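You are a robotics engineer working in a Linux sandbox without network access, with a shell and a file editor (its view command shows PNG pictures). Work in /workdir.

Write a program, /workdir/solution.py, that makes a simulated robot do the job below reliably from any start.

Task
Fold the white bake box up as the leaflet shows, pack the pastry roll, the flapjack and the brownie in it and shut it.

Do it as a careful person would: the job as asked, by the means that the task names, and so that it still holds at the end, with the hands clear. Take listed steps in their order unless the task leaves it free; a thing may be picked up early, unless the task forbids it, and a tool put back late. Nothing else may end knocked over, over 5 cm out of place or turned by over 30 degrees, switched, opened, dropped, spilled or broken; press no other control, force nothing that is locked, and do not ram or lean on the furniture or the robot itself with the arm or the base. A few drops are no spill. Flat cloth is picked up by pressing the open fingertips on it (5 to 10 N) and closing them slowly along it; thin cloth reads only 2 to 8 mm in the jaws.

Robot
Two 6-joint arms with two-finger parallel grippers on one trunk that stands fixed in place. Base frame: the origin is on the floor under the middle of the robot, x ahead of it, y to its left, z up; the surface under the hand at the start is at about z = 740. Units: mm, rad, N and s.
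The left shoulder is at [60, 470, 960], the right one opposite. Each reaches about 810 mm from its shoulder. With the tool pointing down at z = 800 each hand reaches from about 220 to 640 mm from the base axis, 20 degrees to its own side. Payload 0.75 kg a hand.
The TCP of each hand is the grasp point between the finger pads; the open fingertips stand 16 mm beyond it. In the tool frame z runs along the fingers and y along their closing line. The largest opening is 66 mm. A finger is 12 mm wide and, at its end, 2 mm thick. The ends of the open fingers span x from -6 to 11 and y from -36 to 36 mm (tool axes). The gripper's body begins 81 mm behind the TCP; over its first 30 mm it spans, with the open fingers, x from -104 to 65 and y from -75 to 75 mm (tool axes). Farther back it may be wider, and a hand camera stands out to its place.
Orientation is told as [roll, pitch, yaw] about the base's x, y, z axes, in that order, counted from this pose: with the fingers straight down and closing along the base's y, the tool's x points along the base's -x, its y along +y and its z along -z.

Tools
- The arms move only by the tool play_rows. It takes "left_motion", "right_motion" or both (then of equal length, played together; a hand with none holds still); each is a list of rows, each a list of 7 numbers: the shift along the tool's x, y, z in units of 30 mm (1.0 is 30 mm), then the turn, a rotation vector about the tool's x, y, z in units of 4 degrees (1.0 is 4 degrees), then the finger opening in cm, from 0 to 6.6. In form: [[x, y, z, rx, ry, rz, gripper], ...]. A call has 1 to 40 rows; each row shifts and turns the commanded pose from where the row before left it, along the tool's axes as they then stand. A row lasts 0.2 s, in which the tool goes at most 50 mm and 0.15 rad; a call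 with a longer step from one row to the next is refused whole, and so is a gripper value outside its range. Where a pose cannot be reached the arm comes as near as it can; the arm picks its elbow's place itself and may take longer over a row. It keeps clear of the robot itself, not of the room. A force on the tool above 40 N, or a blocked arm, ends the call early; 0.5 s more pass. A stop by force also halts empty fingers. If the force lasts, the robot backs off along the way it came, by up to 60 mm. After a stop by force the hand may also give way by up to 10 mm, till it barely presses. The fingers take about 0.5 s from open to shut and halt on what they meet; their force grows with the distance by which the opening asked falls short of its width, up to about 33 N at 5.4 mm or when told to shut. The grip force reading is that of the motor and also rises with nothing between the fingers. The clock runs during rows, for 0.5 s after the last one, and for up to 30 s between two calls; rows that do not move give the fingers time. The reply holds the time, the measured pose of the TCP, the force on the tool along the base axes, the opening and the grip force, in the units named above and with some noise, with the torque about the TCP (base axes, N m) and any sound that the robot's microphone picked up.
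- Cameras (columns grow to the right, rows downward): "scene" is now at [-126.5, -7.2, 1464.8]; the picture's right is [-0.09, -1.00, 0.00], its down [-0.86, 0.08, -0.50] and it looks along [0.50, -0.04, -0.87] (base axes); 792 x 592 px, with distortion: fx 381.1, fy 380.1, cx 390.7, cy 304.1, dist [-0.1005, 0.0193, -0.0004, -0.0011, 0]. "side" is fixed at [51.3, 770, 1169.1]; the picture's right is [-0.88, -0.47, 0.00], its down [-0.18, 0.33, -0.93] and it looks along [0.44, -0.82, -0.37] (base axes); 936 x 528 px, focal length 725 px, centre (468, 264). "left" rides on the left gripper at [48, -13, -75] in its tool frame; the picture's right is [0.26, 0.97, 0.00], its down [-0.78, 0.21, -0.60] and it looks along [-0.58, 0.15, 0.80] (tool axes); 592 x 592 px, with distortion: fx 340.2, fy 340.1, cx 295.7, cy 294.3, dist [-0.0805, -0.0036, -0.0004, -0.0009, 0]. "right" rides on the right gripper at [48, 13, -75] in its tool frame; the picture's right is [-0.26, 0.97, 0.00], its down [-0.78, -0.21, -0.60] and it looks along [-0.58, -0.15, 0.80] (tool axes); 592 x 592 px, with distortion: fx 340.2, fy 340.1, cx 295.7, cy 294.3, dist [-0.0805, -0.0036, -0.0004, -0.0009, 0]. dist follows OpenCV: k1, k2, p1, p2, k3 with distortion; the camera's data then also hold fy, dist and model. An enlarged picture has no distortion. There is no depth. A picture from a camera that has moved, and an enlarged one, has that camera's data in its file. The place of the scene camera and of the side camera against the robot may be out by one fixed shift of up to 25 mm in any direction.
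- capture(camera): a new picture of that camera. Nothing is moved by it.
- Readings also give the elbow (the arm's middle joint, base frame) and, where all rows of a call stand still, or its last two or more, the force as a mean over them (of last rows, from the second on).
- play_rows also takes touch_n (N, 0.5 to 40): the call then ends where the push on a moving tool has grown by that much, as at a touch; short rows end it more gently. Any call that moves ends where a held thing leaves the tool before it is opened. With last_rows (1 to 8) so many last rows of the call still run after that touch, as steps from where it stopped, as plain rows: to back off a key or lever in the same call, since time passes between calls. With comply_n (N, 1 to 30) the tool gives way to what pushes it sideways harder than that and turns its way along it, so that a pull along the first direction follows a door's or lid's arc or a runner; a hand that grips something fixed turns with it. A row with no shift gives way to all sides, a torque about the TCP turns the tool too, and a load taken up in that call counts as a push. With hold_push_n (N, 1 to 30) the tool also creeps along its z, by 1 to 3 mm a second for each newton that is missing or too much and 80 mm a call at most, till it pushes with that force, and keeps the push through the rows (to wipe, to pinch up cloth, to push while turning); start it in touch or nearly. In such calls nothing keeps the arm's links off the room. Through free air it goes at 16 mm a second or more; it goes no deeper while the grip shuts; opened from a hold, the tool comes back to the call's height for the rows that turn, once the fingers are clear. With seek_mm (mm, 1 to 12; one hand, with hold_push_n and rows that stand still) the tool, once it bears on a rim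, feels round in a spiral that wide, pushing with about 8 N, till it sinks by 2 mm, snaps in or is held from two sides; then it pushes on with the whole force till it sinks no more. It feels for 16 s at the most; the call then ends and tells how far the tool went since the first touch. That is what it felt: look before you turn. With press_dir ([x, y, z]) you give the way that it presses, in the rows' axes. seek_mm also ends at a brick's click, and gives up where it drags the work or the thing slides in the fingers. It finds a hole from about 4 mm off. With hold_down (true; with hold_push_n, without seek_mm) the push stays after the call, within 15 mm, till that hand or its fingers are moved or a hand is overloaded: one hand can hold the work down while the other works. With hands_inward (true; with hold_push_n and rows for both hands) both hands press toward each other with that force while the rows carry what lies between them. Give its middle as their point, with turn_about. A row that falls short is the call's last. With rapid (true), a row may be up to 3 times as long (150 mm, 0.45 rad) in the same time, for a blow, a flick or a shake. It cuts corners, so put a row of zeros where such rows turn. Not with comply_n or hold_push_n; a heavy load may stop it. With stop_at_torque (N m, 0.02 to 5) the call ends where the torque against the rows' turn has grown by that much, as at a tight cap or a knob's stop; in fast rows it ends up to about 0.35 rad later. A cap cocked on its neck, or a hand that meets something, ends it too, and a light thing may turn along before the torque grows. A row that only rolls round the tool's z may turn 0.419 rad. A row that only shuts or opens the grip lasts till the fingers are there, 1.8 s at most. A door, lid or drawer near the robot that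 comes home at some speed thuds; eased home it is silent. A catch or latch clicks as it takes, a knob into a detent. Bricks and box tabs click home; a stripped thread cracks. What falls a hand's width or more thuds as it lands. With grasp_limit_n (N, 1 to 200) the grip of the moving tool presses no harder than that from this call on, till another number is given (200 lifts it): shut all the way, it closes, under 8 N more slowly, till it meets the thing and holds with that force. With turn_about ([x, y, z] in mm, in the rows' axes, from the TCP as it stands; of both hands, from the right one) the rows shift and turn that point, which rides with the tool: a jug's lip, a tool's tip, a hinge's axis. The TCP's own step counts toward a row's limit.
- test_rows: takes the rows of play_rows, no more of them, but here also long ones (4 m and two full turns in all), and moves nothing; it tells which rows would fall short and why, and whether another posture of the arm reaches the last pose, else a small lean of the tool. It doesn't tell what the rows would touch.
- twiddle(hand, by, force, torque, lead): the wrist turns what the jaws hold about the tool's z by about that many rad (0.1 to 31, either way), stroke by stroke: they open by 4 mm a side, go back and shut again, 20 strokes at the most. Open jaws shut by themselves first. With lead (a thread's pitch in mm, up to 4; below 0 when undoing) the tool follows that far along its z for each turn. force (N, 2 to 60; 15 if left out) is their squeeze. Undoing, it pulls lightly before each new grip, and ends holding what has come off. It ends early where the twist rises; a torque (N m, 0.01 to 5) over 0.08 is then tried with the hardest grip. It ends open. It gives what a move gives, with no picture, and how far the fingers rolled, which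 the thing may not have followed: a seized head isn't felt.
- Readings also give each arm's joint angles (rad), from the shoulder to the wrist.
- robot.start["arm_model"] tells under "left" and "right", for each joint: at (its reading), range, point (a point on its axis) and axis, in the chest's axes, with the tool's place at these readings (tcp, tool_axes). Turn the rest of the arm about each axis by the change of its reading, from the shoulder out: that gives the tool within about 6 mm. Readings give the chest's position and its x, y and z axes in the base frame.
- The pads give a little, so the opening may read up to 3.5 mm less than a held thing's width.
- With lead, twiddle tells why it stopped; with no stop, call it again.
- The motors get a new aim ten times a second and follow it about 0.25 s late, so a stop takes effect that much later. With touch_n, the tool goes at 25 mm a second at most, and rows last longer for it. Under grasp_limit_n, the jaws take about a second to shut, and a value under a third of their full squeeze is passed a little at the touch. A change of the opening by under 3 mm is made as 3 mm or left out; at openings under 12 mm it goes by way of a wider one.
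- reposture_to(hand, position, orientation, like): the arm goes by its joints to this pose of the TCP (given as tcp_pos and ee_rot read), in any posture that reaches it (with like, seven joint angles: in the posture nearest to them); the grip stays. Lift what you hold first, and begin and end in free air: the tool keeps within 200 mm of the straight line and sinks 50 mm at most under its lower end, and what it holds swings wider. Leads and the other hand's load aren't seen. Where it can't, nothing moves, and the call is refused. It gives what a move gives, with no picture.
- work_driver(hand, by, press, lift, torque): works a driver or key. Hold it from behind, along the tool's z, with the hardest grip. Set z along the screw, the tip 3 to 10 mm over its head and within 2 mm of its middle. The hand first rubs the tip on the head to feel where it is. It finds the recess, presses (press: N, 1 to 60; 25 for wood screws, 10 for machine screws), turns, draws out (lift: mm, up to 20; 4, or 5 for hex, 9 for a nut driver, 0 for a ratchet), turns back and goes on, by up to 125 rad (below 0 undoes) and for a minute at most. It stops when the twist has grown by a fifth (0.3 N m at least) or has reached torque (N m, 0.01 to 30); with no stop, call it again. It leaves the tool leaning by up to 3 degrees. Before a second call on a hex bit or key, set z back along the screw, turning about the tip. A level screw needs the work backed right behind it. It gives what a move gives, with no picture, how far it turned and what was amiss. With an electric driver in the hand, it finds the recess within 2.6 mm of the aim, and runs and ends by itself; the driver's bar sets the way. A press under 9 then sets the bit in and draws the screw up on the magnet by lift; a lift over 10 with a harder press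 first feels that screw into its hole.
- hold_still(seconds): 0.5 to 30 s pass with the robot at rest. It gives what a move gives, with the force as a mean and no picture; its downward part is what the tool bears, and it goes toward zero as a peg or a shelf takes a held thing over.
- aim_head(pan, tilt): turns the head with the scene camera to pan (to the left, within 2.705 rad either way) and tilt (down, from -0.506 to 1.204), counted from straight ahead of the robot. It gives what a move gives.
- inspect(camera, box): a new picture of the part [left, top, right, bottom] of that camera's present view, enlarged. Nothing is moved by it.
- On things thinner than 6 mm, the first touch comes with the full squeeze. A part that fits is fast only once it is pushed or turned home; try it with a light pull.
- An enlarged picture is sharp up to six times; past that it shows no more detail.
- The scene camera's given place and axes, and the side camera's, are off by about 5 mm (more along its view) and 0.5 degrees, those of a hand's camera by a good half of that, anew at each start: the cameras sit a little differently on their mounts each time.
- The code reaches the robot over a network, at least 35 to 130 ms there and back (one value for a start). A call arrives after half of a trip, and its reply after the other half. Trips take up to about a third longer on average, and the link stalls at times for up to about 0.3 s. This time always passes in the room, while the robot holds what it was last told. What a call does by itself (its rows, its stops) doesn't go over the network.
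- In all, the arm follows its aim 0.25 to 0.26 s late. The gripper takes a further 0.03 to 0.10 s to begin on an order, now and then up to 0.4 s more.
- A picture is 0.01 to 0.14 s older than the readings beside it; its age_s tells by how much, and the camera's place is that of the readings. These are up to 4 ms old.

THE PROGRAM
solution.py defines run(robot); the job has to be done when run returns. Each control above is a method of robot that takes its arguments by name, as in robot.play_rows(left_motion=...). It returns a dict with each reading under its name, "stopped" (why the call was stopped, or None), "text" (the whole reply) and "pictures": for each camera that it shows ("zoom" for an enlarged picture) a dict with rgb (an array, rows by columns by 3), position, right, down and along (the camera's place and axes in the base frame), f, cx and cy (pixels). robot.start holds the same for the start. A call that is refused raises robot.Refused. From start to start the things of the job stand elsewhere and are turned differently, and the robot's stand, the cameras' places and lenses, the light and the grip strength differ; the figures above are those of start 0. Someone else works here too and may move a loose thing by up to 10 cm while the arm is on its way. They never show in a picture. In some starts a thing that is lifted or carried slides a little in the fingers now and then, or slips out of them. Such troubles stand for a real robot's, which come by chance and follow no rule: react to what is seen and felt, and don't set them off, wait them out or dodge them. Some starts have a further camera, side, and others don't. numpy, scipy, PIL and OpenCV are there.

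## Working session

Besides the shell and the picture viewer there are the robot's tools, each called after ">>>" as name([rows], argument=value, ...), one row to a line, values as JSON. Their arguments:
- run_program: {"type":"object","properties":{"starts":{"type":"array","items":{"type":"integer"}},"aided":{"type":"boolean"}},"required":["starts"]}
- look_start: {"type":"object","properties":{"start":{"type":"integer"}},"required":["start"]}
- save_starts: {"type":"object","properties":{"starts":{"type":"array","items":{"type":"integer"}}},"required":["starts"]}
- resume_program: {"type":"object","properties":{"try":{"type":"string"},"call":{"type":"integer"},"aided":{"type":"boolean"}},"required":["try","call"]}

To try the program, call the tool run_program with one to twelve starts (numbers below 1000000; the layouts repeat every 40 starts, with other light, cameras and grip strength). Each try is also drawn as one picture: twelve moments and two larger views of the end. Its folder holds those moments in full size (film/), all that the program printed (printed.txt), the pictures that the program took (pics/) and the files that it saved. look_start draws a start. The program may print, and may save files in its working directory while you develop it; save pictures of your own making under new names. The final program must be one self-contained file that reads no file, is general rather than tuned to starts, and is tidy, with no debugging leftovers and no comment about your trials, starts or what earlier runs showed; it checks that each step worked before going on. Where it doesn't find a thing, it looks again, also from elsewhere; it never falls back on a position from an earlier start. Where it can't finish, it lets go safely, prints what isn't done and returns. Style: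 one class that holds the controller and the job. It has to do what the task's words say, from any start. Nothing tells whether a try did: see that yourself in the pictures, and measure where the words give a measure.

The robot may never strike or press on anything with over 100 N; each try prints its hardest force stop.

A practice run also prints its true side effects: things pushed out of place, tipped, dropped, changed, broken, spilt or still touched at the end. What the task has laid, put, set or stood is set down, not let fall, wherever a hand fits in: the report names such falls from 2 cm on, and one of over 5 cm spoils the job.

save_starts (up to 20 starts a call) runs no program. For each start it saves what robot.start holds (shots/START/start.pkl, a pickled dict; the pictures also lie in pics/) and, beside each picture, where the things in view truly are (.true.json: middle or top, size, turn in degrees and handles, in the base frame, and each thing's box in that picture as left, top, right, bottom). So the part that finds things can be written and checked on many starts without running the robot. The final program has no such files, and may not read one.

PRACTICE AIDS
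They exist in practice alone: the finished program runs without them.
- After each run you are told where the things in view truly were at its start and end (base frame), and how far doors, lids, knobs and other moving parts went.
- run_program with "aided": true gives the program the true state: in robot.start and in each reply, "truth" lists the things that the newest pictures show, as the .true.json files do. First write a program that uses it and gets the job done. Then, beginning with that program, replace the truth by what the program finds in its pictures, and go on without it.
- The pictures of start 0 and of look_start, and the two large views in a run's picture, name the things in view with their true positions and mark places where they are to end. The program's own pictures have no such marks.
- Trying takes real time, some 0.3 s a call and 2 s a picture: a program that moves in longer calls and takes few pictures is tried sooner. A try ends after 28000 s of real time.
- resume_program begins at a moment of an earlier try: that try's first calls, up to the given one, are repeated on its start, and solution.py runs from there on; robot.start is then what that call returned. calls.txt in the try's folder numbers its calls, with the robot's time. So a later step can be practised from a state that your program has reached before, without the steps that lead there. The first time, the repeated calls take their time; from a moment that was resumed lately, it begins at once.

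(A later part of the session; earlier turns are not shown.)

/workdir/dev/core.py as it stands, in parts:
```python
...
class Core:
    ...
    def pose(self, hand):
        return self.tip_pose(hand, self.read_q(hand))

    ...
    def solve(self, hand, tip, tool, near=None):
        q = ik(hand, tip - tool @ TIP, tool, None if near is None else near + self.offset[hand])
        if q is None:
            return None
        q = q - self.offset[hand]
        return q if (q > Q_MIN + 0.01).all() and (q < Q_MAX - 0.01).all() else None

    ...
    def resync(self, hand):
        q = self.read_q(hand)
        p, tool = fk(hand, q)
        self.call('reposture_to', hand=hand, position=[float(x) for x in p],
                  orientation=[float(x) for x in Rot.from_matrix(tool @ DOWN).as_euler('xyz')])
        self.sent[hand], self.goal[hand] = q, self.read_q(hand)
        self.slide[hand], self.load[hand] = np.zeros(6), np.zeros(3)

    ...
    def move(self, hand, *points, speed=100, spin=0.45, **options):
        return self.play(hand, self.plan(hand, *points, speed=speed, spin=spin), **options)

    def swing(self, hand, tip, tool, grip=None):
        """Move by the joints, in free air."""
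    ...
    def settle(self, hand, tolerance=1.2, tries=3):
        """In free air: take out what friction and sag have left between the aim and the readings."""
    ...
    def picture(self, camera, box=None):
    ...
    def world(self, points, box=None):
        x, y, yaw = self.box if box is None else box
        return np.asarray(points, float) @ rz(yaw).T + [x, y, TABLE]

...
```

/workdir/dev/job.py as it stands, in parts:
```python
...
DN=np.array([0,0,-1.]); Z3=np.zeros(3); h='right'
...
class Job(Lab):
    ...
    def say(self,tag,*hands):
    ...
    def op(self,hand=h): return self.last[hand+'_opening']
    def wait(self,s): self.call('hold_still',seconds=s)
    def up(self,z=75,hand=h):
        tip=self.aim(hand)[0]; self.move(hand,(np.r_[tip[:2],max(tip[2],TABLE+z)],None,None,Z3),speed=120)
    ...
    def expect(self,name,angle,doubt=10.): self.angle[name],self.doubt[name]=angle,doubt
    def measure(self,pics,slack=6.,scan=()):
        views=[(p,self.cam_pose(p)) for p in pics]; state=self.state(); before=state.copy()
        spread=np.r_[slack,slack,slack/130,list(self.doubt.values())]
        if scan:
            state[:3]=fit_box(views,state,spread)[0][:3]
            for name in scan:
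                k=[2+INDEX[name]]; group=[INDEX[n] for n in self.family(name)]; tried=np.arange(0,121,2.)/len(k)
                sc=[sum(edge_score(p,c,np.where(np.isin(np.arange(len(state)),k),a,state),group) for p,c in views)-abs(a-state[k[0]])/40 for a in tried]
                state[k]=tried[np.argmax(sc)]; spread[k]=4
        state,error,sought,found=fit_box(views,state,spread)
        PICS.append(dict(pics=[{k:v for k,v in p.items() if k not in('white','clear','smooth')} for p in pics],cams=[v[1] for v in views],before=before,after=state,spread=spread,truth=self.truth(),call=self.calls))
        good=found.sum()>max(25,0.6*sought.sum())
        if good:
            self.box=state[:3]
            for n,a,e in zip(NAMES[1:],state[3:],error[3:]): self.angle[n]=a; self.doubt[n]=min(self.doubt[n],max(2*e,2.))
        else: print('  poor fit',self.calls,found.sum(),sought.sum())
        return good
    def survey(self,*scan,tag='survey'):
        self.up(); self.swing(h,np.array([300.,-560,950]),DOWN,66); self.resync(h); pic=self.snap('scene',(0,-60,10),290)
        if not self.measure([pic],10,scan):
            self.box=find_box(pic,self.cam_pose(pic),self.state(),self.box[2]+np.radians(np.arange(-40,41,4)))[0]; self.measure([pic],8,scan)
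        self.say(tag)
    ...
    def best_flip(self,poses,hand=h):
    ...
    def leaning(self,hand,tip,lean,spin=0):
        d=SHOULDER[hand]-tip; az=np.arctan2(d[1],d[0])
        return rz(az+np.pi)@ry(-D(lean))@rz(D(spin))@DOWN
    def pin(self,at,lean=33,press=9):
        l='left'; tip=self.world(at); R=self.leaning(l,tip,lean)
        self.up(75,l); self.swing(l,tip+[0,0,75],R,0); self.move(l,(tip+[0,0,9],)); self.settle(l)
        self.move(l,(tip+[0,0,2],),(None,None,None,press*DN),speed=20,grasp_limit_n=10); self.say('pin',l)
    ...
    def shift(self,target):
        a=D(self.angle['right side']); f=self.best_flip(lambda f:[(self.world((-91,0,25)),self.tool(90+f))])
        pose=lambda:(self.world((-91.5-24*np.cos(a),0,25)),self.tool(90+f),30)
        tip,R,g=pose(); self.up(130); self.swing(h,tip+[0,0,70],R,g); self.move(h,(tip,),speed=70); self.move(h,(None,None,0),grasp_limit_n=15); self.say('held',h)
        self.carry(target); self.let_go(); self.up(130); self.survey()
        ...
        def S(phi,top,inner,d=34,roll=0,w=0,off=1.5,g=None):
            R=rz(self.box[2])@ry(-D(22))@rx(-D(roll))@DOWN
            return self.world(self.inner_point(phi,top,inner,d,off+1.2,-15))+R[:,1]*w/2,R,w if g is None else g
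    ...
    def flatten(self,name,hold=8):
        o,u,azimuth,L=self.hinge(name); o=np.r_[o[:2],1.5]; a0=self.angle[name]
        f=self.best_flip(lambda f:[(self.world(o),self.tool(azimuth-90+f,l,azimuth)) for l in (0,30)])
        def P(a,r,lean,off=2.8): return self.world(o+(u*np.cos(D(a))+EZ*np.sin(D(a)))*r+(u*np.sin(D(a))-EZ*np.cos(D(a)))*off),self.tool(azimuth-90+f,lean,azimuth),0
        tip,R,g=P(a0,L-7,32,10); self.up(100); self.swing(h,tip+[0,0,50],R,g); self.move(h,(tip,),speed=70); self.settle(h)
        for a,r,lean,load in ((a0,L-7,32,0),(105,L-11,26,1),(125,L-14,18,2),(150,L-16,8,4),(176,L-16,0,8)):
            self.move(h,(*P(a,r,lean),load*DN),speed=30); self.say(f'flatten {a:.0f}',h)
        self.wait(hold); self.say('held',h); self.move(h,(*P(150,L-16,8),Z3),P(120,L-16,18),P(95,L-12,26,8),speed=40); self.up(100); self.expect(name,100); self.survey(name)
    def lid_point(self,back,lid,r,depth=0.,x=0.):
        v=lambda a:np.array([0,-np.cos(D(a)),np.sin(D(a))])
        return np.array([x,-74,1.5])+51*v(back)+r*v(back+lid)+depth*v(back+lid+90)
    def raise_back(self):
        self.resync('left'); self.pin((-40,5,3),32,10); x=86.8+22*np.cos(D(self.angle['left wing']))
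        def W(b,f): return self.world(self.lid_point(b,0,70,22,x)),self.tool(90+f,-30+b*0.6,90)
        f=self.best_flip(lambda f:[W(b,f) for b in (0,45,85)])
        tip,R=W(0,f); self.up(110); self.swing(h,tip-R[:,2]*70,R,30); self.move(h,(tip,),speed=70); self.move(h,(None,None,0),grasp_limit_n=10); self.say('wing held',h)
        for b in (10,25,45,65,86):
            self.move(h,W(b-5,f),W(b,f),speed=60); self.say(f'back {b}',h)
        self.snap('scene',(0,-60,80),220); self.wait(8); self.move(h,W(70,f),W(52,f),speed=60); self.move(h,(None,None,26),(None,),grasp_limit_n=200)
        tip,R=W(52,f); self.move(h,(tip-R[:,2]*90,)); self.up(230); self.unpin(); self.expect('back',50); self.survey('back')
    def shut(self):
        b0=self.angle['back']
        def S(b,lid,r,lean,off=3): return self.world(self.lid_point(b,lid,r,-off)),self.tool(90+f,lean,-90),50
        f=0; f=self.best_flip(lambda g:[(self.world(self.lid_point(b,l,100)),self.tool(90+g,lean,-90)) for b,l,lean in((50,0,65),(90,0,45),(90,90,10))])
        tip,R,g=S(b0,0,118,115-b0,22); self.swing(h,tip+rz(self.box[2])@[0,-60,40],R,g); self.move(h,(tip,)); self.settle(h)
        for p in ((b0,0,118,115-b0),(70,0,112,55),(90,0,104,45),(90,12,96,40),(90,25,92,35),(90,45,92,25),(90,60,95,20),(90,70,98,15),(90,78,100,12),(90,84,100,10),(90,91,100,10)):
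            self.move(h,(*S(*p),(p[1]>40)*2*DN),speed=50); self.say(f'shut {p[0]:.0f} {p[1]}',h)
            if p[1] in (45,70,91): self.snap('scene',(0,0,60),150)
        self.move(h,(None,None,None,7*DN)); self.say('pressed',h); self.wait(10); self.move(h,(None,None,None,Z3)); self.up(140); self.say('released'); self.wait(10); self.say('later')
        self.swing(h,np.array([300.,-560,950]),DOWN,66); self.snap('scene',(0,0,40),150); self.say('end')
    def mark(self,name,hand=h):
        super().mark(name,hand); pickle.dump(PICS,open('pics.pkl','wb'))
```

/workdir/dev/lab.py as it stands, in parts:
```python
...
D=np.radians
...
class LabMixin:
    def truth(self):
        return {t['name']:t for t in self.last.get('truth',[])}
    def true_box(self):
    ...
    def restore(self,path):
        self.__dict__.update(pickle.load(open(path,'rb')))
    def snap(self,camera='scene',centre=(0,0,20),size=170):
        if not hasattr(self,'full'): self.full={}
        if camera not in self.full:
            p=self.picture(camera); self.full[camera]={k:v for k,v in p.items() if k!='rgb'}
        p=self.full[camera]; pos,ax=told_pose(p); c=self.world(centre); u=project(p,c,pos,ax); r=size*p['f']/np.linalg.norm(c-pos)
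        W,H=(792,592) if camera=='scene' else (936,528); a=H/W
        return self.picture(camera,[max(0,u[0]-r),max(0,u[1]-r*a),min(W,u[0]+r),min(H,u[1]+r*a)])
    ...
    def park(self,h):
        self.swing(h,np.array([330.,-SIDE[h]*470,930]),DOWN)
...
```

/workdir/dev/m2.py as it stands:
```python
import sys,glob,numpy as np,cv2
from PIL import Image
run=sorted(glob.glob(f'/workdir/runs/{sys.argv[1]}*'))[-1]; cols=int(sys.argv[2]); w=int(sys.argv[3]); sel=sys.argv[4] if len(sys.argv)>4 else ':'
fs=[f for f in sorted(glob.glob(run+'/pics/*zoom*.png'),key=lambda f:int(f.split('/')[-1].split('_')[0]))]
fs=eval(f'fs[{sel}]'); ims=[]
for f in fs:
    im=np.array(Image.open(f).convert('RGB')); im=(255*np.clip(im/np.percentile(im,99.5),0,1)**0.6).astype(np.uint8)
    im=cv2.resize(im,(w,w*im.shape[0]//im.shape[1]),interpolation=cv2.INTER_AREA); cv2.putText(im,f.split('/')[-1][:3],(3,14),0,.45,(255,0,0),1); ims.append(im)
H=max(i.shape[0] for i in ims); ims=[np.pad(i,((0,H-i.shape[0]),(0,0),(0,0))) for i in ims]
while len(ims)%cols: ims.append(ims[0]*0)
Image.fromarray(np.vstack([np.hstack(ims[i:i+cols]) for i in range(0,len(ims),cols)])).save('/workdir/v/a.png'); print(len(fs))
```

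View /workdir/v/a.png

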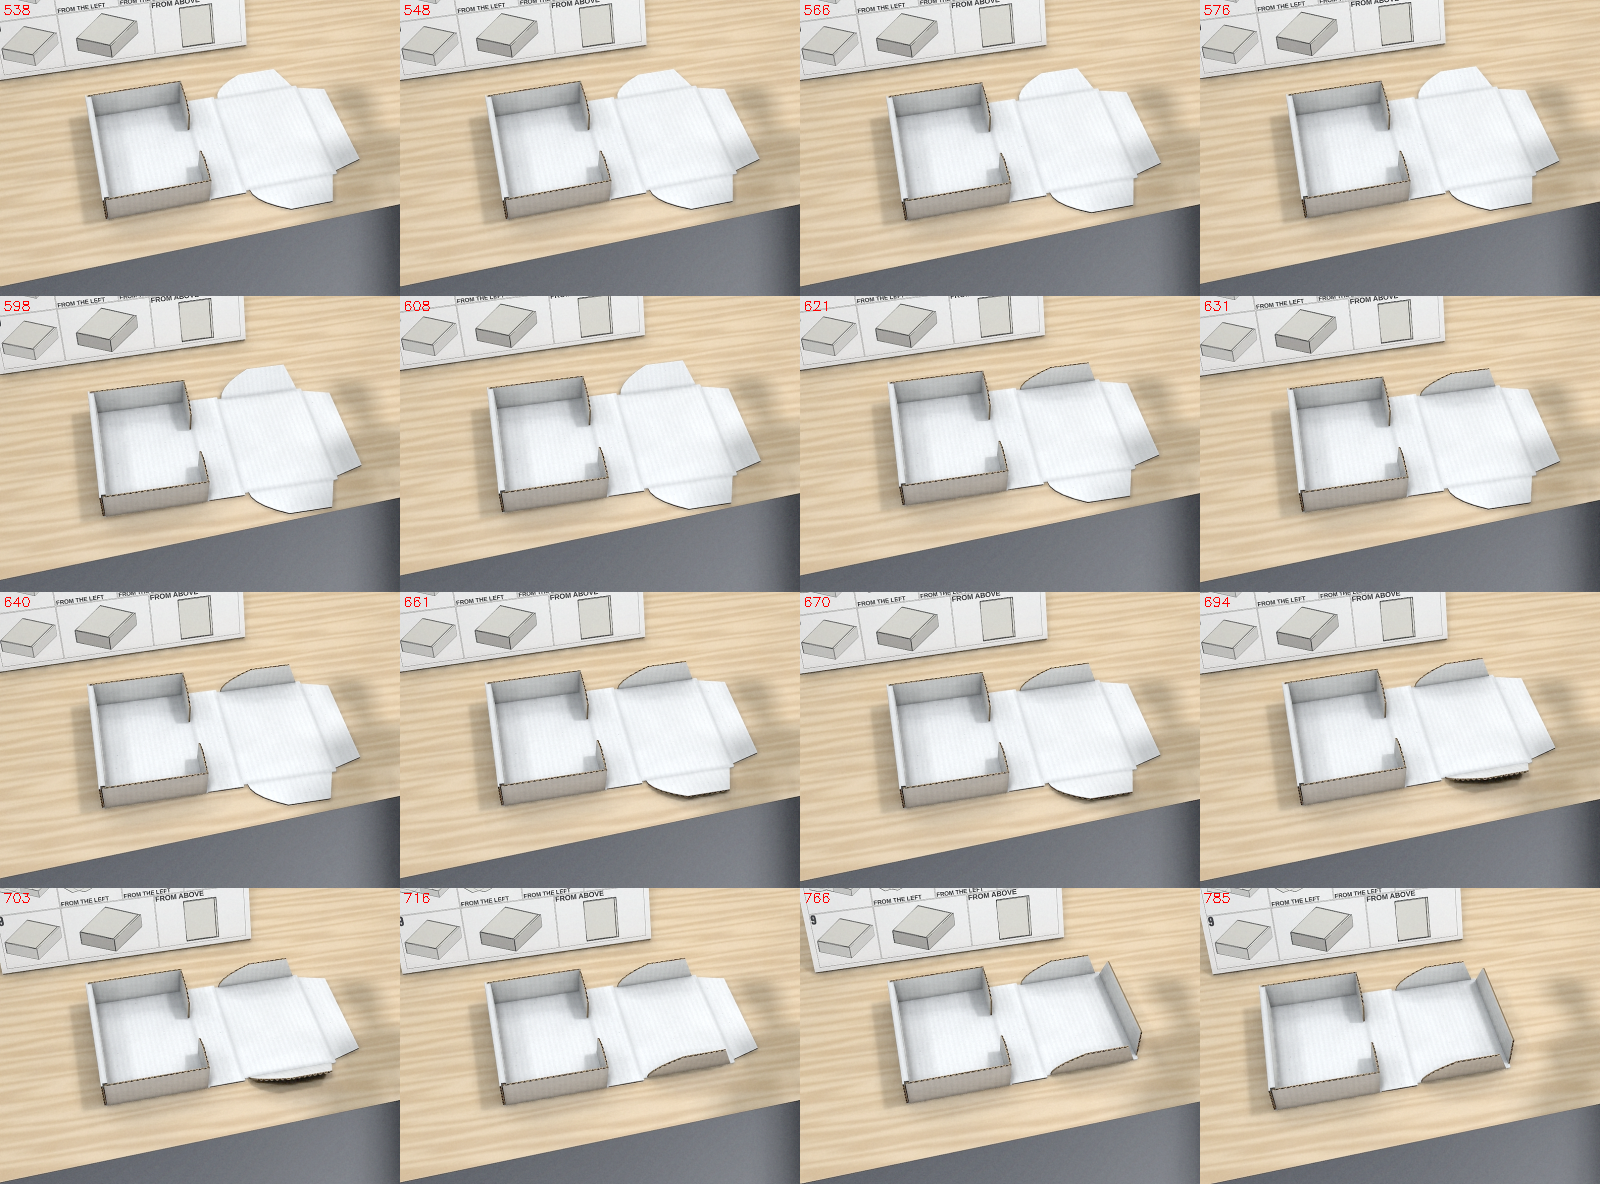

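```bash
cd /workdir; python - <<'E'
s=open('dev/job.py').read()
b=s.index("    def mark(self,name,hand=h):")
s=s[:b]+'''    def pack(self,name,x,y=-6):
        l='left'; self.picture('scene'); t=self.known[name]; c=np.array(t['centre'],float); size=t['size']; a=D(t['yaw'])
        def tool(a,roll=0): return rz(a+np.pi)@ry(-D(30))@rx(D(roll))@DOWN
        far=lambda a:np.linalg.norm(c-216*tool(a)[:,2]-SHOULDER[l])
        a=min((a,a+np.pi),key=far); R=tool(a); down=(size[2]/2-9)/np.cos(D(30)); tip=c+R[:,2]*down
        self.up(100,l); self.swing(l,tip+[0,0,60],R,min(66,size[1]+20)); self.move(l,(tip+[0,0,30],)); self.settle(l); self.picture(l); self.move(l,(tip,),speed=40)
        self.move(l,(None,None,0),grasp_limit_n=5); self.say('grip '+name,l); w=self.op(l)
        self.move(l,(tip+[0,0,75],),speed=60); self.say('lifted',l); print(self.last['left_contact_force'])
        R=tool(self.box[2]+np.pi/2); tip=self.world((x,y,3+size[2]/2))+R[:,2]*down
        self.swing(l,tip+[0,0,75],R); self.move(l,(tip+[0,0,30],),speed=50); self.settle(l); self.move(l,(tip,),speed=25); self.say('down',l)
        self.move(l,(None,None,w+9),(None,)); self.move(l,(tip+[0,0,80],),speed=50); self.picture('scene'); self.where()
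    def where(self):
        print('   ',[(n[:2],(rz(self.true_box()[2]).T@(np.array(t['centre'])-self.world(Z3,self.true_box()))).round().tolist(),round(t['yaw']-np.degrees(self.box[2])),t['tilt']) for n,t in self.truth().items() if n in('pastry roll','flapjack','brownie')] if 'white bake box' in self.truth() else 'no box')
    def spread(self,x=-5,y=-6,w=52):
        l='left'; R=rz(self.box[2]-np.pi/2)@ry(-D(30))@DOWN; tip=self.world((x,y-6,12))
        self.move(l,(tip+[0,0,70],R,0),(tip+[0,0,25],),speed=60); self.settle(l); self.move(l,(tip,),speed=30); self.move(l,*[(None,None,g) for g in np.arange(4,w+1,4)]); self.say('spread',l)
        self.move(l,(None,None,w-10),(tip+[0,0,80],),speed=60); self.picture('scene'); self.where()
'''+s[b:]
s=s.replace("self.resync('left'); self.pin((-40,5,3),32,10); x=86.8","x=86.8")
s=s.replace("self.up(100); self.expect(name,100); self.survey(name)","self.up(100); self.expect(name,100); self.wait(5); self.say('rest')")
s=s.replace("        tip,R,g=S(b0,0,118,115-b0,22)","        l='left'; tip=self.world((0,77.5,42)); R=self.leaning(l,tip,55); self.swing(l,tip+rz(self.box[2])@[0,20,50],R,0); self.move(l,(tip+rz(self.box[2])@[0,15,0],),(tip,),speed=50); self.settle(l)\n        tip,R,g=S(b0,0,118,115-b0,22)")
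s=s.replace("self.swing(h,np.array([300.,-560,950]),DOWN,66); self.snap('scene',(0,0,40),150); self.say('end')","self.swing(h,np.array([300.,-560,950]),DOWN,66); self.move(l,(tip+rz(self.box[2])@[0,20,0],)); self.up(120,l); self.park(l); self.snap('scene',(0,0,40),150); self.say('end')")
s=s.replace("good=found.sum()>max(25,0.6*sought.sum())","good=found.sum()>max(25,0.45*sought.sum())")
open('dev/job.py','w').write(s)
E
cat > solution.py <<'E'
import sys; sys.path.insert(0,'/workdir/dev')
from job import *
def run(robot):
    j=Job(robot); j.restore('/workdir/runs/039_start16/i.pkl'); j.expect('right wing',85,2)
    j.shift((360,-135,D(20))); j.mark('j'); j.resync('left'); j.pin((-40,5,3),32,10)
    j.flatten('flap'); j.raise_back(); j.mark('k')
    j.pack('flapjack',-40); j.pack('brownie',35); j.spread(); j.snap('scene',(0,0,20),130); j.pack('pastry roll',-5); j.park('left'); j.snap('scene',(0,0,20),130); j.survey(); j.mark('l')
    j.shut(); j.mark('m')
E
```

```text
(no output)
```

>>> resume_program(try="039_start16", call=698, aided=true)

```text
start 16: the program crashed; ended at 2004 s after 151 calls; force stops 1, the hardest at 40 N; side effects: none; picture: runs/040_start16/film.png
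truly, at the start (base frame, mm): white bake box middle [400.0, -53.0, 741.0], turned -178.0 degrees; pastry roll middle [580.0, 286.0, 758.0], turned -76.0 degrees; white bake box inside top [400.0, -55.0, 743.0], turned -178.0 degrees; flapjack middle [506.0, 273.0, 755.0], turned -85.0 degrees; brownie middle [429.0, 260.0, 756.0], turned -72.0 degrees; white bake box right side middle [283.0, -56.0, 741.0], turned to 0.0 degrees (shut 90.0, open 0.0); white bake box back wall middle [403.0, -153.0, 741.0], turned to -0.0 degrees (shut 90.0, open 0.0); white bake box right back ear middle [286.0, -156.0, 741.0], turned to 0.0 degrees (shut 90.0, open 0.0); white bake box front wall middle [397.0, 47.0, 741.0], turned to -0.0 degrees (shut 90.0, open 0.0); white bake box right front ear middle [280.0, 43.0, 741.0], turned to -0.0 degrees (shut 90.0, open 0.0); white bake box wall top middle [396.0, 75.0, 741.0], turned to -0.0 degrees (shut 90.0, open 0.0); white bake box left side middle [517.0, -50.0, 741.0], turned to 0.0 degrees (shut 90.0, open 0.0); white bake box inner wall middle [396.0, 104.0, 741.0], turned to -0.0 degrees (shut 90.0, open 0.0); baking sheet middle [506.0, 273.0, 744.0], turned -80.0 degrees; white bake box left back ear middle [520.0, -149.0, 741.0], turned to 0.0 degrees (shut 90.0, open 0.0); white bake box lid middle [405.0, -247.0, 741.0], turned to 0.0 degrees (shut 90.0, open 0.0)
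truly, at the end (base frame, mm): white bake box middle [359.0, -132.0, 741.0], turned -160.0 degrees; pastry roll middle [358.0, -142.0, 757.0], turned -70.0 degrees; white bake box inside top [360.0, -133.0, 743.0], turned -160.0 degrees; flapjack middle [309.0, -161.0, 754.0], turned -63.0 degrees; brownie middle [413.0, -120.0, 755.0], turned -75.0 degrees; white bake box right lid wing middle [331.0, -311.0, 834.0], turned to 85.0 degrees (shut 90.0, open 0.0); white bake box lid flap middle [431.0, -325.0, 872.0], turned to 102.5 degrees (shut 90.0, open 0.0); orange t-shirt middle [534.0, 604.0, 775.0], its own corners (two of the hem, then the upper outer ends) [[594.0, 628.0, 741.0], [543.0, 581.0, 741.0], [428.0, 615.0, 741.0], [510.0, 643.0, 741.0]], the middle of its top edge [518.0, 625.0, 817.0], 17% lying open; lens cloth middle [487.0, -726.0, 756.0], its own corners [[459.0, -652.0, 741.0], [467.0, -733.0, 741.0], [551.0, -842.0, 741.0], [429.0, -752.0, 741.0]], 24% lying open; white bake box lid middle [418.0, -289.0, 816.0], turned to -1.6 degrees (shut 90.0, open 0.0); baking sheet middle [506.0, 273.0, 744.0], turned -80.0 degrees; white bake box left lid wing middle [497.0, -250.0, 834.0], turned to 87.4 degrees (shut 90.0, open 0.0); white bake box right back ear middle [325.0, -220.0, 767.0], turned to 89.3 degrees (shut 90.0, open 0.0); white bake box back wall middle [392.0, -220.0, 758.0], turned to 39.5 degrees (shut 90.0, open 0.0); white bake box right side middle [273.0, -164.0, 767.0], turned to 89.6 degrees (shut 90.0, open 0.0)
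truly, parts that move: white bake box right side turns from 90 (shut) to 0 (open) degrees: 0 at the start, 0 to 89.7 on the way, 89.6 at the end; white bake box back wall turns from 90 (shut) to 0 (open) degrees: -0 at the start, -0.1 to 85.4 on the way, 39.5 at the end; white bake box right back ear turns from 90 (shut) to 0 (open) degrees: 0 at the start, 0 to 89.5 on the way, 89.3 at the end; white bake box front wall turns from 90 (shut) to 0 (open) degrees: -0 at the start, -0 to 89.5 on the way, 89.5 at the end; white bake box right front ear turns from 90 (shut) to 0 (open) degrees: -0 at the start, -0 to 89.6 on the way, 89.6 at the end; white bake box wall top turns from 90 (shut) to 0 (open) degrees: -0 at the start, -0 to 94 on the way, 93.6 at the end; white bake box left side turns from 90 (shut) to 0 (open) degrees: 0 at the start, 0 to 89.7 on the way, 89.6 at the end; white bake box inner wall turns from 90 (shut) to 0 (open) degrees: -0 at the start, -0 to 85.6 on the way, 85.6 at the end
apjack: box 359,-132,20 t0 err -0,-2,0.6  | tip [280. 327.  14.] e [-0. -1.  1.] w36 g5
[777] lifted: box 359,-132,20 t0 err -0,-2,0.6  | tip [278. 328.  87.] e [-2.  1. -1.] w36 g5
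[-0.1, 0.6, -9.3]
[784] down: box 359,-132,20 t0 err -0,-2,0.5  | tip [-39.  -8.  15.] e [ 1. -1.  3.] w36 g5
    [('pa', [351.0, 316.0, 18.0], -97, 0), ('fl', [-39.0, -8.0, 14.0], -90, 0), ('br', [201.0, 344.0, 16.0], -93, 0)]
[798] grip brownie: box 359,-132,20 t0 err -0,-2,0.6  | tip [206. 340.  15.] e [ 1. -2.  2.] w43 g3
[799] lifted: box 359,-132,20 t0 err -0,-2,0.6  | tip [205. 340.  89.] e [ 1. -1.  1.] w40 g4
[-2.1, -1.6, -9.6]
[806] down: box 359,-132,20 t0 err -0,-2,0.5  | tip [34. -8. 13.] e [-1. -0.  1.] w40 g5
    [('pa', [351.0, 316.0, 18.0], -97, 0), ('fl', [-39.0, -8.0, 14.0], -90, 0), ('br', [34.0, -5.0, 15.0], -91, 0)]
[815] spread: box 359,-132,20 t0 err -0,-2,0.5  | tip [ -5. -12.  16.] e [ 0. -0.  4.] w52 g0
    [('pa', [351.0, 316.0, 18.0], -97, 0), ('fl', [-57.0, -10.0, 14.0], -84, 0), ('br', [54.0, -7.0, 15.0], -96, 0)]
[829] grip pastry roll: box 359,-132,20 t0 err -0,-2,0.5  | tip [355. 312.  11.] e [ 1.  1. -2.] w36 g3
[830] lifted: box 359,-132,20 t0 err -0,-2,0.5  | tip [359. 310.  92.] e [ 4. -1.  4.] w34 g3
[-1.5, -0.4, -8.6]
[837] down: box 359,-132,20 t0 err -0,-2,0.5  | tip [-6. -9. 13.] e [-1. -0.  1.] w34 g4
    [('pa', [-5.0, -9.0, 17.0], -91, 0), ('fl', [-57.0, -10.0, 14.0], -84, 0), ('br', [54.0, -7.0, 15.0], -96, 0)]
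[848] survey: box 359,-132,20 t0 err -0,-2,0.4 frnan(90) tonan(90) innan(90) ba40 fl102 LSnan(89) LFEnan(90) LBEnan(90) LW87 RS90 RFEnan(90) RBE89 RW85
saved l at call 849
Traceback (most recent call last):
  File "solution.py", line 8, in run
    j.shut(); j.mark('m')
    ~~~~~~^^
  File "/workdir/dev/job.py", line 236, in shut
    l='left'; tip=self.world((0,77.5,42)); R=self.leaning(l,tip,55); self.swing(l,tip+rz(self.box[2])@[0,20,50],R,0); self.move(l,(tip+rz(self.box[2])@[0,15,0],),(tip,),speed=50); self.settle(l)
                                                                     ~~~~~~~~~~^^^^^^^^^^^^^^^^^^^^^^^^^^^^^^^^^^^^^
  File "/workdir/dev/core.py", line 299, in swing
    raise RuntimeError(f'the {hand} hand cannot reach {np.round(tip)}')
RuntimeError: the left hand cannot reach [325. -42. 832.]
```

```bash
cd /workdir; head -32 runs/040_start16/printed.txt | cut -c1-200; python dev/m2.py 040 3 520 1:
```

```text
  <699> right joints allow a turn about the tool's z of: [3.316, -2.618]
  <699> stops so far: 2, the hardest at 40 N
[703] held: box 394,-98,-0 t0 err 2,-2,-0.3 fr90 to94(90) in85(90) LS90 LBE89 LW87 RS90 RBE89 RW85 | tip [-94.  -1.  22.] e [-2. -1. -3.] w2 g15
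[704] carried: box 360,-132,20 t1 err 0,-3,0.1  | tip [-90.   0.  25.] e [ 1.  0. -0.] w2 g15
  <712> 2.70 times; it has an f, cx and cy of its own
[712] survey: box 359,-132,20 t0 err -0,-2,0.3 frnan(89) tonan(90) innan(90) fl85 LSnan(89) LFEnan(90) LBEnan(90) LW87 RS90 RFEnan(90) RBE89 RW85
saved j at call 713
  <715> left joints allow a turn about the tool's z of: [2.967, -2.967]
[723] pin: box 359,-132,20 t0 err -0,-2,0.3 RFE90 | tip [-39.   4.   6.] e [ 1. -1.  1.] w0 g20
[731] flatten 86: box 360,-132,20 t0 err -1,-2,0.3  | tip [   2. -270.   38.] e [ 2. -2.  1.] w0 g22
[732] flatten 105: box 360,-132,20 t0 err -1,-2,0.3 fl95(86) | tip [   1. -261.   34.] e [ 1. -3.  1.] w0 g23
[733] flatten 125: box 360,-132,20 t0 err -1,-2,0.3 fl116(86) | tip [  -0. -251.   26.] e [-0. -2. -1.] w0 g22
[734] flatten 150: box 360,-132,20 t0 err -1,-2,0.3 fl141(86) | tip [  -1. -244.   17.] e [-1. -2.  0.] w0 g23
[735] flatten 176: box 360,-132,20 t0 err -1,-2,0.3 fl172(86) | tip [  -2. -238.    5.] e [-2. -1. -1.] w0 g23
[736] held: box 360,-132,20 t0 err -1,-2,0.3  | tip [  -1. -238.    5.] e [-1. -1. -1.] w0 g22
[739] rest: box 360,-132,20 t0 err -1,-2,0.2 fl103(100)
[743] wing held: box 360,-132,20 t0 err -1,-2,0.2 LW91(87) | tip [  88. -194.   21.] e [ 0.  1. -2.] w2 g10
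[744] back 10: box 360,-132,20 t0 err -1,-2,0.2 ba10(0) | tip [  88. -189.   41.] e [ 0.  1. -3.] w2 g10
[745] back 25: box 360,-132,20 t0 err -1,-2,0.3 ba22(0) li3(0) | tip [  88. -174.   69.] e [ 0.  0. -4.] w2 g10
[746] back 45: box 360,-132,20 t0 err -1,-2,0.3 ba43(0) li0 | tip [  88. -146.   99.] e [ 0. -2. -3.] w2 g10
[747] back 65: box 360,-132,20 t0 err -1,-2,0.2 ba64(0) li-8(0) LW89 | tip [  89. -116.  117.] e [  1. -10.  -4.] w2 g10
[748] back 86: box 360,-131,21 t0 err -1,-3,-0.8 ba85(0) li-13(0) | tip [ 92. -73. 124.] e [  4. -13.   1.] w3 g12
[764] survey: box 359,-132,20 t0 err -0,-2,0.4 frnan(89) tonan(90) innan(90) ba40 li-2 fl102 LSnan(89) LFEnan(90) LBEnan(90) LW87 RS90 RFEnan(90) RBE89 RW85
saved k at call 765
  <766> taken
[776] grip flapjack: box 359,-132,20 t0 err -0,-2,0.6  | tip [280. 327.  14.] e [-0. -1.  1.] w36 g5
[777] lifted: box 359,-132,20 t0 err -0,-2,0.6  | tip [278. 328.  87.] e [-2.  1. -1.] w36 g5
[-0.1, 0.6, -9.3]
[784] down: box 359,-132,20 t0 err -0,-2,0.5  | tip [-39.  -8.  15.] e [ 1. -1.  3.] w36 g5
    [('pa', [351.0, 316.0, 18.0], -97, 0), ('fl', [-39.0, -8.0, 14.0], -90, 0), ('br', [201.0, 344.0, 16.0], -93, 0)]
[798] grip brownie: box 359,-132,20 t0 err -0,-2,0.6  | tip [206. 340.  15.] e [ 1. -2.  2.] w43 g3
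[799] lifted: box 359,-132,20 t0 err -0,-2,0.6  | tip [205. 340.  89.] e [ 1. -1.  1.] w40 g4
5
```

View /workdir/v/a.png

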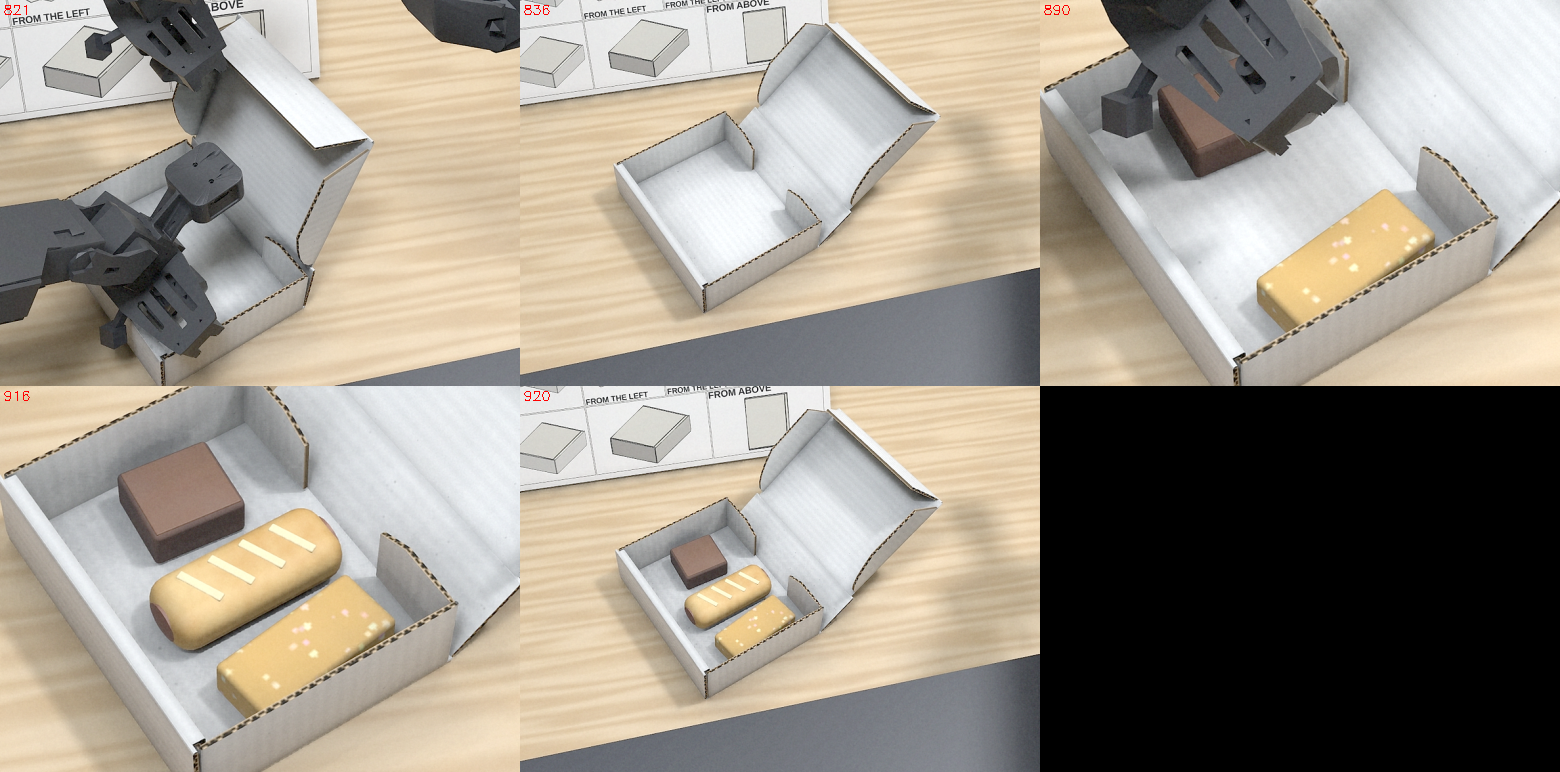

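```bash
cd /workdir; python - <<'E'
s=open('dev/job.py').read()
a=s.index("        l='left'; tip=self.world((0,77.5,42))"); b=s.index("        tip,R,g=S(b0,0,118,115-b0,22)")
s=s[:a]+s[b:]
s=s.replace("self.move(l,(tip+rz(self.box[2])@[0,20,0],)); self.up(120,l); self.park(l); self.snap('scene',(0,0,40),150); self.say('end')","self.snap('scene',(0,0,40),150); self.say('end')")
s=s.replace("115-b0","min(70,115-b0)")
open('dev/job.py','w').write(s)
E
cat > solution.py <<'E'
import sys; sys.path.insert(0,'/workdir/dev')
from job import *
def run(robot):
    j=Job(robot); j.restore('/workdir/runs/040_start16/l.pkl')
    j.shut(); j.mark('m')
E
```

```text
(no output)
```

>>> resume_program(try="040_start16", call=849, aided=true)

```text
start 16: the program ran to its end; ended at 2074 s after 28 calls; force stops 1, the hardest at 43 N; side effects: none; picture: runs/041_start16/film.png
truly, at the start (base frame, mm): white bake box middle [400.0, -53.0, 741.0], turned -178.0 degrees; pastry roll middle [580.0, 286.0, 758.0], turned -76.0 degrees; white bake box inside top [400.0, -55.0, 743.0], turned -178.0 degrees; flapjack middle [506.0, 273.0, 755.0], turned -85.0 degrees; brownie middle [429.0, 260.0, 756.0], turned -72.0 degrees; white bake box right side middle [283.0, -56.0, 741.0], turned to 0.0 degrees (shut 90.0, open 0.0); white bake box back wall middle [403.0, -153.0, 741.0], turned to -0.0 degrees (shut 90.0, open 0.0); white bake box right back ear middle [286.0, -156.0, 741.0], turned to 0.0 degrees (shut 90.0, open 0.0); white bake box front wall middle [397.0, 47.0, 741.0], turned to -0.0 degrees (shut 90.0, open 0.0); white bake box right front ear middle [280.0, 43.0, 741.0], turned to -0.0 degrees (shut 90.0, open 0.0); white bake box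 wall top middle [396.0, 75.0, 741.0], turned to -0.0 degrees (shut 90.0, open 0.0); white bake box left side middle [517.0, -50.0, 741.0], turned to 0.0 degrees (shut 90.0, open 0.0); white bake box inner wall middle [396.0, 104.0, 741.0], turned to -0.0 degrees (shut 90.0, open 0.0); baking sheet middle [506.0, 273.0, 744.0], turned -80.0 degrees; white bake box left back ear middle [520.0, -149.0, 741.0], turned to 0.0 degrees (shut 90.0, open 0.0); white bake box lid middle [405.0, -247.0, 741.0], turned to 0.0 degrees (shut 90.0, open 0.0)
truly, at the end (base frame, mm): white bake box middle [329.0, -31.0, 741.0], turned -160.0 degrees; pastry roll middle [328.0, -42.0, 757.0], turned -70.0 degrees; white bake box inside top [329.0, -33.0, 743.0], turned -160.0 degrees; flapjack middle [279.0, -61.0, 754.0], turned -63.0 degrees; brownie middle [383.0, -20.0, 755.0], turned -75.0 degrees; orange t-shirt middle [534.0, 604.0, 775.0], its own corners (two of the hem, then the upper outer ends) [[594.0, 628.0, 741.0], [543.0, 581.0, 741.0], [428.0, 615.0, 741.0], [510.0, 643.0, 741.0]], the middle of its top edge [518.0, 625.0, 817.0], 17% lying open; lens cloth middle [487.0, -726.0, 756.0], its own corners [[459.0, -652.0, 741.0], [467.0, -733.0, 741.0], [551.0, -842.0, 741.0], [429.0, -752.0, 741.0]], 24% lying open; baking sheet middle [506.0, 273.0, 744.0], turned -80.0 degrees; white bake box lid flap middle [396.0, -213.0, 882.0], turned to 103.5 degrees (shut 90.0, open 0.0); white bake box right lid wing middle [298.0, -203.0, 840.0], turned to 84.9 degrees (shut 90.0, open 0.0); white bake box lid middle [385.0, -183.0, 824.0], turned to 0.3 degrees (shut 90.0, open 0.0)
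truly, parts that move: white bake box right side turns from 90 (shut) to 0 (open) degrees: 0 at the start, 0 to 89.6 on the way, 89.6 at the end; white bake box back wall turns from 90 (shut) to 0 (open) degrees: -0 at the start, -0 to 90.7 on the way, 43 at the end; white bake box right back ear turns from 90 (shut) to 0 (open) degrees: 0 at the start, 0 to 97 on the way, 90 at the end; white bake box front wall turns from 90 (shut) to 0 (open) degrees: -0 at the start, -0 to 89.5 on the way, 89.5 at the end; white bake box right front ear turns from 90 (shut) to 0 (open) degrees: -0 at the start, -0 to -0 on the way, -0 at the end; white bake box wall top turns from 90 (shut) to 0 (open) degrees: -0 at the start, -0 to 93.8 on the way, 93.6 at the end; white bake box left side turns from 90 (shut) to 0 (open) degrees: 0 at the start, 0 to 89.6 on the way, 89.6 at the end; white bake box inner wall turns from 90 (shut) to 0 (open) degrees: -0 at the start, -0 to 85.6 on the way, 85.6 at the end
  <850> right joints allow a turn about the tool's z of: [2.618, -3.316]
  <850> stops so far: 2, the hardest at 40 N
[854] shut 38 0: box 359,-132,20 t0 err -0,-1,0.4 to94(90) ba40 fl102 LS90 LBE89 LW87 RS90 RBE89 RW85 | tip [   0. -208.  102.] e [ 0.  0. -2.] w50 g0
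[855] shut 70 0: box 359,-132,20 t0 err -0,-1,0.4 in86(90) ba68(38) li3(0) | tip [  -2. -133.  152.] e [-2. -0. -2.] w50 g0
[856] shut 90 0: box 359,-132,20 t0 err -0,-1,0.4 ba86(38) li6(0) | tip [ -2. -78. 157.] e [-2. -1.  0.] w50 g0
[857] shut 90 12: box 357,-127,20 t0 err 2,-7,0.6 ba90(38) li7(0) | tip [ -3. -58. 147.] e [-3. -1. -0.] w50 g0
[858] shut 90 25: box 351,-108,20 t0 err 8,-25,0.4  | tip [  2. -39. 141.] e [ 2. -1.  4.] w50 g0
[859] shut 90 45: box 339,-77,21 t0 err 20,-56,-0.1  | tip [ -2. -13. 115.] e [-2. -2. -4.] w50 g0
  <860> 4.93 times; it has an f, cx and cy of its own
[861] shut 90 60: box 331,-55,21 t0 err 28,-78,-0.0 ba88(38) li5(0) | tip [-2.  4. 98.] e [-2. -3. -4.] w50 g0
[862] shut 90 70: box 326,-41,20 t0 err 33,-92,0.6 ba87(38) fl112(104) | tip [-0. 15. 87.] e [-0. -2. -2.] w50 g0
[864] shut 90 78: box 327,-39,20 t0 err 32,-94,0.6 ba90(38) li4(0) fl119(104) | tip [ 4. 21. 85.] e [ 4. -2.  9.] w50 g0
[865] shut 90 84: box 328,-36,20 t0 err 31,-97,0.9  | tip [ 8. 24. 85.] e [ 8. -1. 19.] w50 g0
[866] shut 90 91: box 329,-33,19 t0 err 30,-100,1.4 LBE93(90) RBE93(90) | tip [12. 27. 84.] e [12.  1. 30.] w50 g0
  <868> stopped in row 2 (right hand): the force on the tool passed its limit at 43 N (the readings are from after the stop); the commanded pose is now the measured one
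STOPPED stopped in row 2 (right hand): the force on the tool passed its limit at 43 N (the reading
[869] pressed: box 329,-32,20 t0 err 30,-101,0.9 LBE95(90) RBE95(90) | tip [13. 27. 86.] e [0. 0. 0.] w50 g0
[872] released: box 329,-31,20 t0 err 30,-102,0.5 ba87(38) li6(0) fl104 LBE90 RBE90
[873] later: box 329,-31,20 t0 err 30,-102,0.5 
[876] end: box 329,-31,-340 t0 err 30,-102,0.7 li0
saved m at call 877
```

```bash
cd /workdir; python - <<'E'
s=open('dev/job.py').read()
a=s.index("    def shut(self):"); b=s.index("    def pack(self")
s=s[:a]+'''    def shut(self):
        b0=self.angle['back']; l='left'; back=rz(self.box[2])@EY
        stop=self.world((0,81,40)); R=self.tool(-90,38,90)
        self.resync(l); self.swing(l,stop+back*25+50*EZ,R,40); self.move(l,(stop+back*12,),(stop,),speed=50); self.settle(l)
        def S(b,lid,r,lean,off=3): return self.world(self.lid_point(b,lid,r,-off)),self.tool(90+f,lean,-90),50
        f=0; f=self.best_flip(lambda g:[(self.world(self.lid_point(b,l,100)),self.tool(90+g,lean,-90)) for b,l,lean in((50,0,65),(90,0,45),(90,90,10))])
        tip,R,g=S(b0,0,118,min(70,115-b0),22); self.swing(h,tip+rz(self.box[2])@[0,-60,40],R,g); self.move(h,(tip,)); self.settle(h)
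        for p in ((b0,0,118,min(70,115-b0)),(70,0,116,55),(90,0,114,48),(90,12,112,44),(90,25,110,40),(90,48,108,35),(90,60,106,28),(90,70,104,22),(90,78,104,16),(90,84,104,12),(90,91,104,10)):
            self.move(h,(*S(*p),(p[1]>40)*2*DN),speed=50); self.say(f'shut {p[0]:.0f} {p[1]}',h)
            if p[1]==48: self.move(l,(stop+back*30,),(stop+back*60+60*EZ,)); self.park(l)
            if p[1] in (48,70,78,91): self.snap('scene',(0,0,60),150)
            if np.linalg.norm(self.pose(h)[0]-self.aim(h)[0])>22: break
        self.move(h,(None,None,None,6*DN)); self.say('pressed',h); self.wait(10); self.move(h,(None,None,None,Z3)); self.up(200); self.say('released'); self.wait(10); self.say('later')
        self.swing(h,np.array([300.,-560,950]),DOWN,66); self.snap('scene',(0,0,40),150); self.say('end')
'''+s[b:]
open('dev/job.py','w').write(s)
E
python - <<'E'
import sys; sys.path.insert(0,'/workdir/dev')
from job import *
j=Job.__new__(Job); j.restore('/workdir/runs/040_start16/l.pkl')
print(j.solve('left',j.world((0,81,40)),j.tool(-90,38,90)),j.solve('left',j.world((0,106,90)),j.tool(-90,38,90)),j.solve('left',j.world((0,141,100)),j.tool(-90,38,90),np.zeros(6)),j.tool(-90,38,90))
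E
```

```text
[ 1.1  0.7  1.6  0.4  0.2 -0.5] [ 1.1  0.5  1.7  0.3  0.2 -0.5] [ 1.1  0.4  1.9  0.4  0.2 -0.6] [[-0.3  0.9  0.2]
 [ 0.7  0.4 -0.6]
 [-0.6 -0.  -0.8]]
```

>>> resume_program(try="040_start16", call=849, aided=true)

```text
start 16: the program ran to its end; ended at 2113 s after 40 calls; force stops 0; side effects: none; picture: runs/042_start16/film.png
truly, at the start (base frame, mm): white bake box middle [400.0, -53.0, 741.0], turned -178.0 degrees; pastry roll middle [580.0, 286.0, 758.0], turned -76.0 degrees; white bake box inside top [400.0, -55.0, 743.0], turned -178.0 degrees; flapjack middle [506.0, 273.0, 755.0], turned -85.0 degrees; brownie middle [429.0, 260.0, 756.0], turned -72.0 degrees; white bake box right side middle [283.0, -56.0, 741.0], turned to 0.0 degrees (shut 90.0, open 0.0); white bake box back wall middle [403.0, -153.0, 741.0], turned to -0.0 degrees (shut 90.0, open 0.0); white bake box right back ear middle [286.0, -156.0, 741.0], turned to 0.0 degrees (shut 90.0, open 0.0); white bake box front wall middle [397.0, 47.0, 741.0], turned to -0.0 degrees (shut 90.0, open 0.0); white bake box right front ear middle [280.0, 43.0, 741.0], turned to -0.0 degrees (shut 90.0, open 0.0); white bake box wall top middle [396.0, 75.0, 741.0], turned to -0.0 degrees (shut 90.0, open 0.0); white bake box left side middle [517.0, -50.0, 741.0], turned to 0.0 degrees (shut 90.0, open 0.0); white bake box inner wall middle [396.0, 104.0, 741.0], turned to -0.0 degrees (shut 90.0, open 0.0); baking sheet middle [506.0, 273.0, 744.0], turned -80.0 degrees; white bake box left back ear middle [520.0, -149.0, 741.0], turned to 0.0 degrees (shut 90.0, open 0.0); white bake box lid middle [405.0, -247.0, 741.0], turned to 0.0 degrees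 (shut 90.0, open 0.0)
truly, at the end (base frame, mm): white bake box middle [359.0, -133.0, 741.0], turned -160.0 degrees; pastry roll middle [357.0, -143.0, 757.0], turned -70.0 degrees; white bake box inside top [359.0, -135.0, 743.0], turned -160.0 degrees; flapjack middle [308.0, -162.0, 754.0], turned -63.0 degrees; brownie middle [412.0, -120.0, 755.0], turned -75.0 degrees; orange t-shirt middle [534.0, 604.0, 775.0], its own corners (two of the hem, then the upper outer ends) [[594.0, 628.0, 741.0], [543.0, 581.0, 741.0], [428.0, 615.0, 741.0], [510.0, 643.0, 741.0]], the middle of its top edge [518.0, 625.0, 817.0], 17% lying open; lens cloth middle [487.0, -726.0, 756.0], its own corners [[459.0, -652.0, 741.0], [467.0, -733.0, 741.0], [551.0, -842.0, 741.0], [429.0, -752.0, 741.0]], 24% lying open; baking sheet middle [506.0, 273.0, 744.0], turned -80.0 degrees; white bake box right lid wing middle [299.0, -228.0, 845.0], turned to 85.2 degrees (shut 90.0, open 0.0); white bake box lid middle [389.0, -215.0, 847.0], turned to 55.3 degrees (shut 90.0, open 0.0); white bake box lid flap middle [376.0, -180.0, 904.0], turned to 102.6 degrees (shut 90.0, open 0.0); white bake box right back ear middle [324.0, -222.0, 767.0], turned to 88.6 degrees (shut 90.0, open 0.0); white bake box back wall middle [390.0, -218.0, 761.0], turned to 50.4 degrees (shut 90.0, open 0.0); white bake box left lid wing middle [465.0, -167.0, 845.0], turned to 87.4 degrees (shut 90.0, open 0.0); white bake box right side middle [273.0, -165.0, 767.0], turned to 89.6 degrees (shut 90.0, open 0.0)
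truly, parts that move: white bake box right side turns from 90 (shut) to 0 (open) degrees: 0 at the start, 0 to 89.6 on the way, 89.6 at the end; white bake box back wall turns from 90 (shut) to 0 (open) degrees: -0 at the start, -0 to 90.5 on the way, 50.4 at the end; white bake box right back ear turns from 90 (shut) to 0 (open) degrees: 0 at the start, 0 to 90 on the way, 88.6 at the end; white bake box front wall turns from 90 (shut) to 0 (open) degrees: -0 at the start, -0 to 89.5 on the way, 89.5 at the end; white bake box right front ear turns from 90 (shut) to 0 (open) degrees: -0 at the start, -0 to 89.6 on the way, 89.6 at the end; white bake box wall top turns from 90 (shut) to 0 (open) degrees: -0 at the start, -0 to 93.6 on the way, 93.4 at the end; white bake box left side turns from 90 (shut) to 0 (open) degrees: 0 at the start, 0 to 89.6 on the way, 89.6 at the end; white bake box inner wall turns from 90 (shut) to 0 (open) degrees: -0 at the start, -0 to 85.8 on the way, 85.8 at the end
  <850> stops so far: 2, the hardest at 40 N
  <851> left joints allow a turn about the tool's z of: [2.793, -3.316]
  <857> right joints allow a turn about the tool's z of: [2.618, -3.316]
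[863] shut 38 0: box 361,-138,21 t0 err -3,5,-0.4 fr90 to94(90) in86(90) ba41(38) fl102 LS90 LBE89 LW87 RS90 RW85 | tip [   1. -210.  105.] e [ 1. -2.  1.] w50 g0
[864] shut 70 0: box 361,-138,21 t0 err -3,5,-0.4 ba70(38) li4(0) RBE89 | tip [   1. -136.  159.] e [ 1. -2.  2.] w50 g0
[865] shut 90 0: box 361,-138,21 t0 err -3,5,-0.4 ba88(38) li6(0) | tip [  0. -79. 168.] e [ 0. -2.  2.] w50 g0
[866] shut 90 12: box 358,-133,20 t0 err 1,0,0.6 ba90(38) li11(0) | tip [  0. -55. 164.] e [ 0. -1.  1.] w50 g0
[867] shut 90 25: box 358,-133,20 t0 err 1,0,0.6 li23(0) | tip [  1. -32. 156.] e [ 1. -2.  3.] w50 g0
[868] shut 90 48: box 358,-134,20 t0 err 1,0,0.6 li47(0) RW87 | tip [ -1.   2. 124.] e [-1. -2. -3.] w50 g0
  <872> 4.93 times; it has an f, cx and cy of its own
[873] shut 90 60: box 358,-133,20 t0 err 0,-0,0.5 li59(0) RFE90 | tip [ -1.  14. 105.] e [-1. -2. -3.] w50 g0
[874] shut 90 70: box 358,-133,20 t0 err 0,-0,0.5 li69(0) | tip [-1. 21. 88.] e [-1. -1. -3.] w50 g0
[876] shut 90 78: box 358,-133,20 t0 err 0,-0,0.5 li78(0) | tip [-1. 26. 74.] e [-1. -1. -3.] w50 g0
[878] shut 90 84: box 358,-133,20 t0 err 0,-0,0.5 li84(0) | tip [-1. 28. 63.] e [-1. -1. -4.] w50 g0
[879] shut 90 91: box 358,-133,20 t0 err 0,-0,0.5 li92(0) | tip [-0. 29. 50.] e [-0. -1. -3.] w50 g0
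[881] pressed: box 358,-133,20 t0 err 0,-0,0.5  | tip [ 0. 29. 48.] e [ 0. -1. -5.] w50 g0
[884] released: box 359,-133,20 t0 err 0,-0,0.4 li55(0)
[885] later: box 359,-133,20 t0 err 0,-0,0.4 
[888] end: box 359,-133,20 t0 err 0,-0,0.5 ba50(38)
saved m at call 889
```

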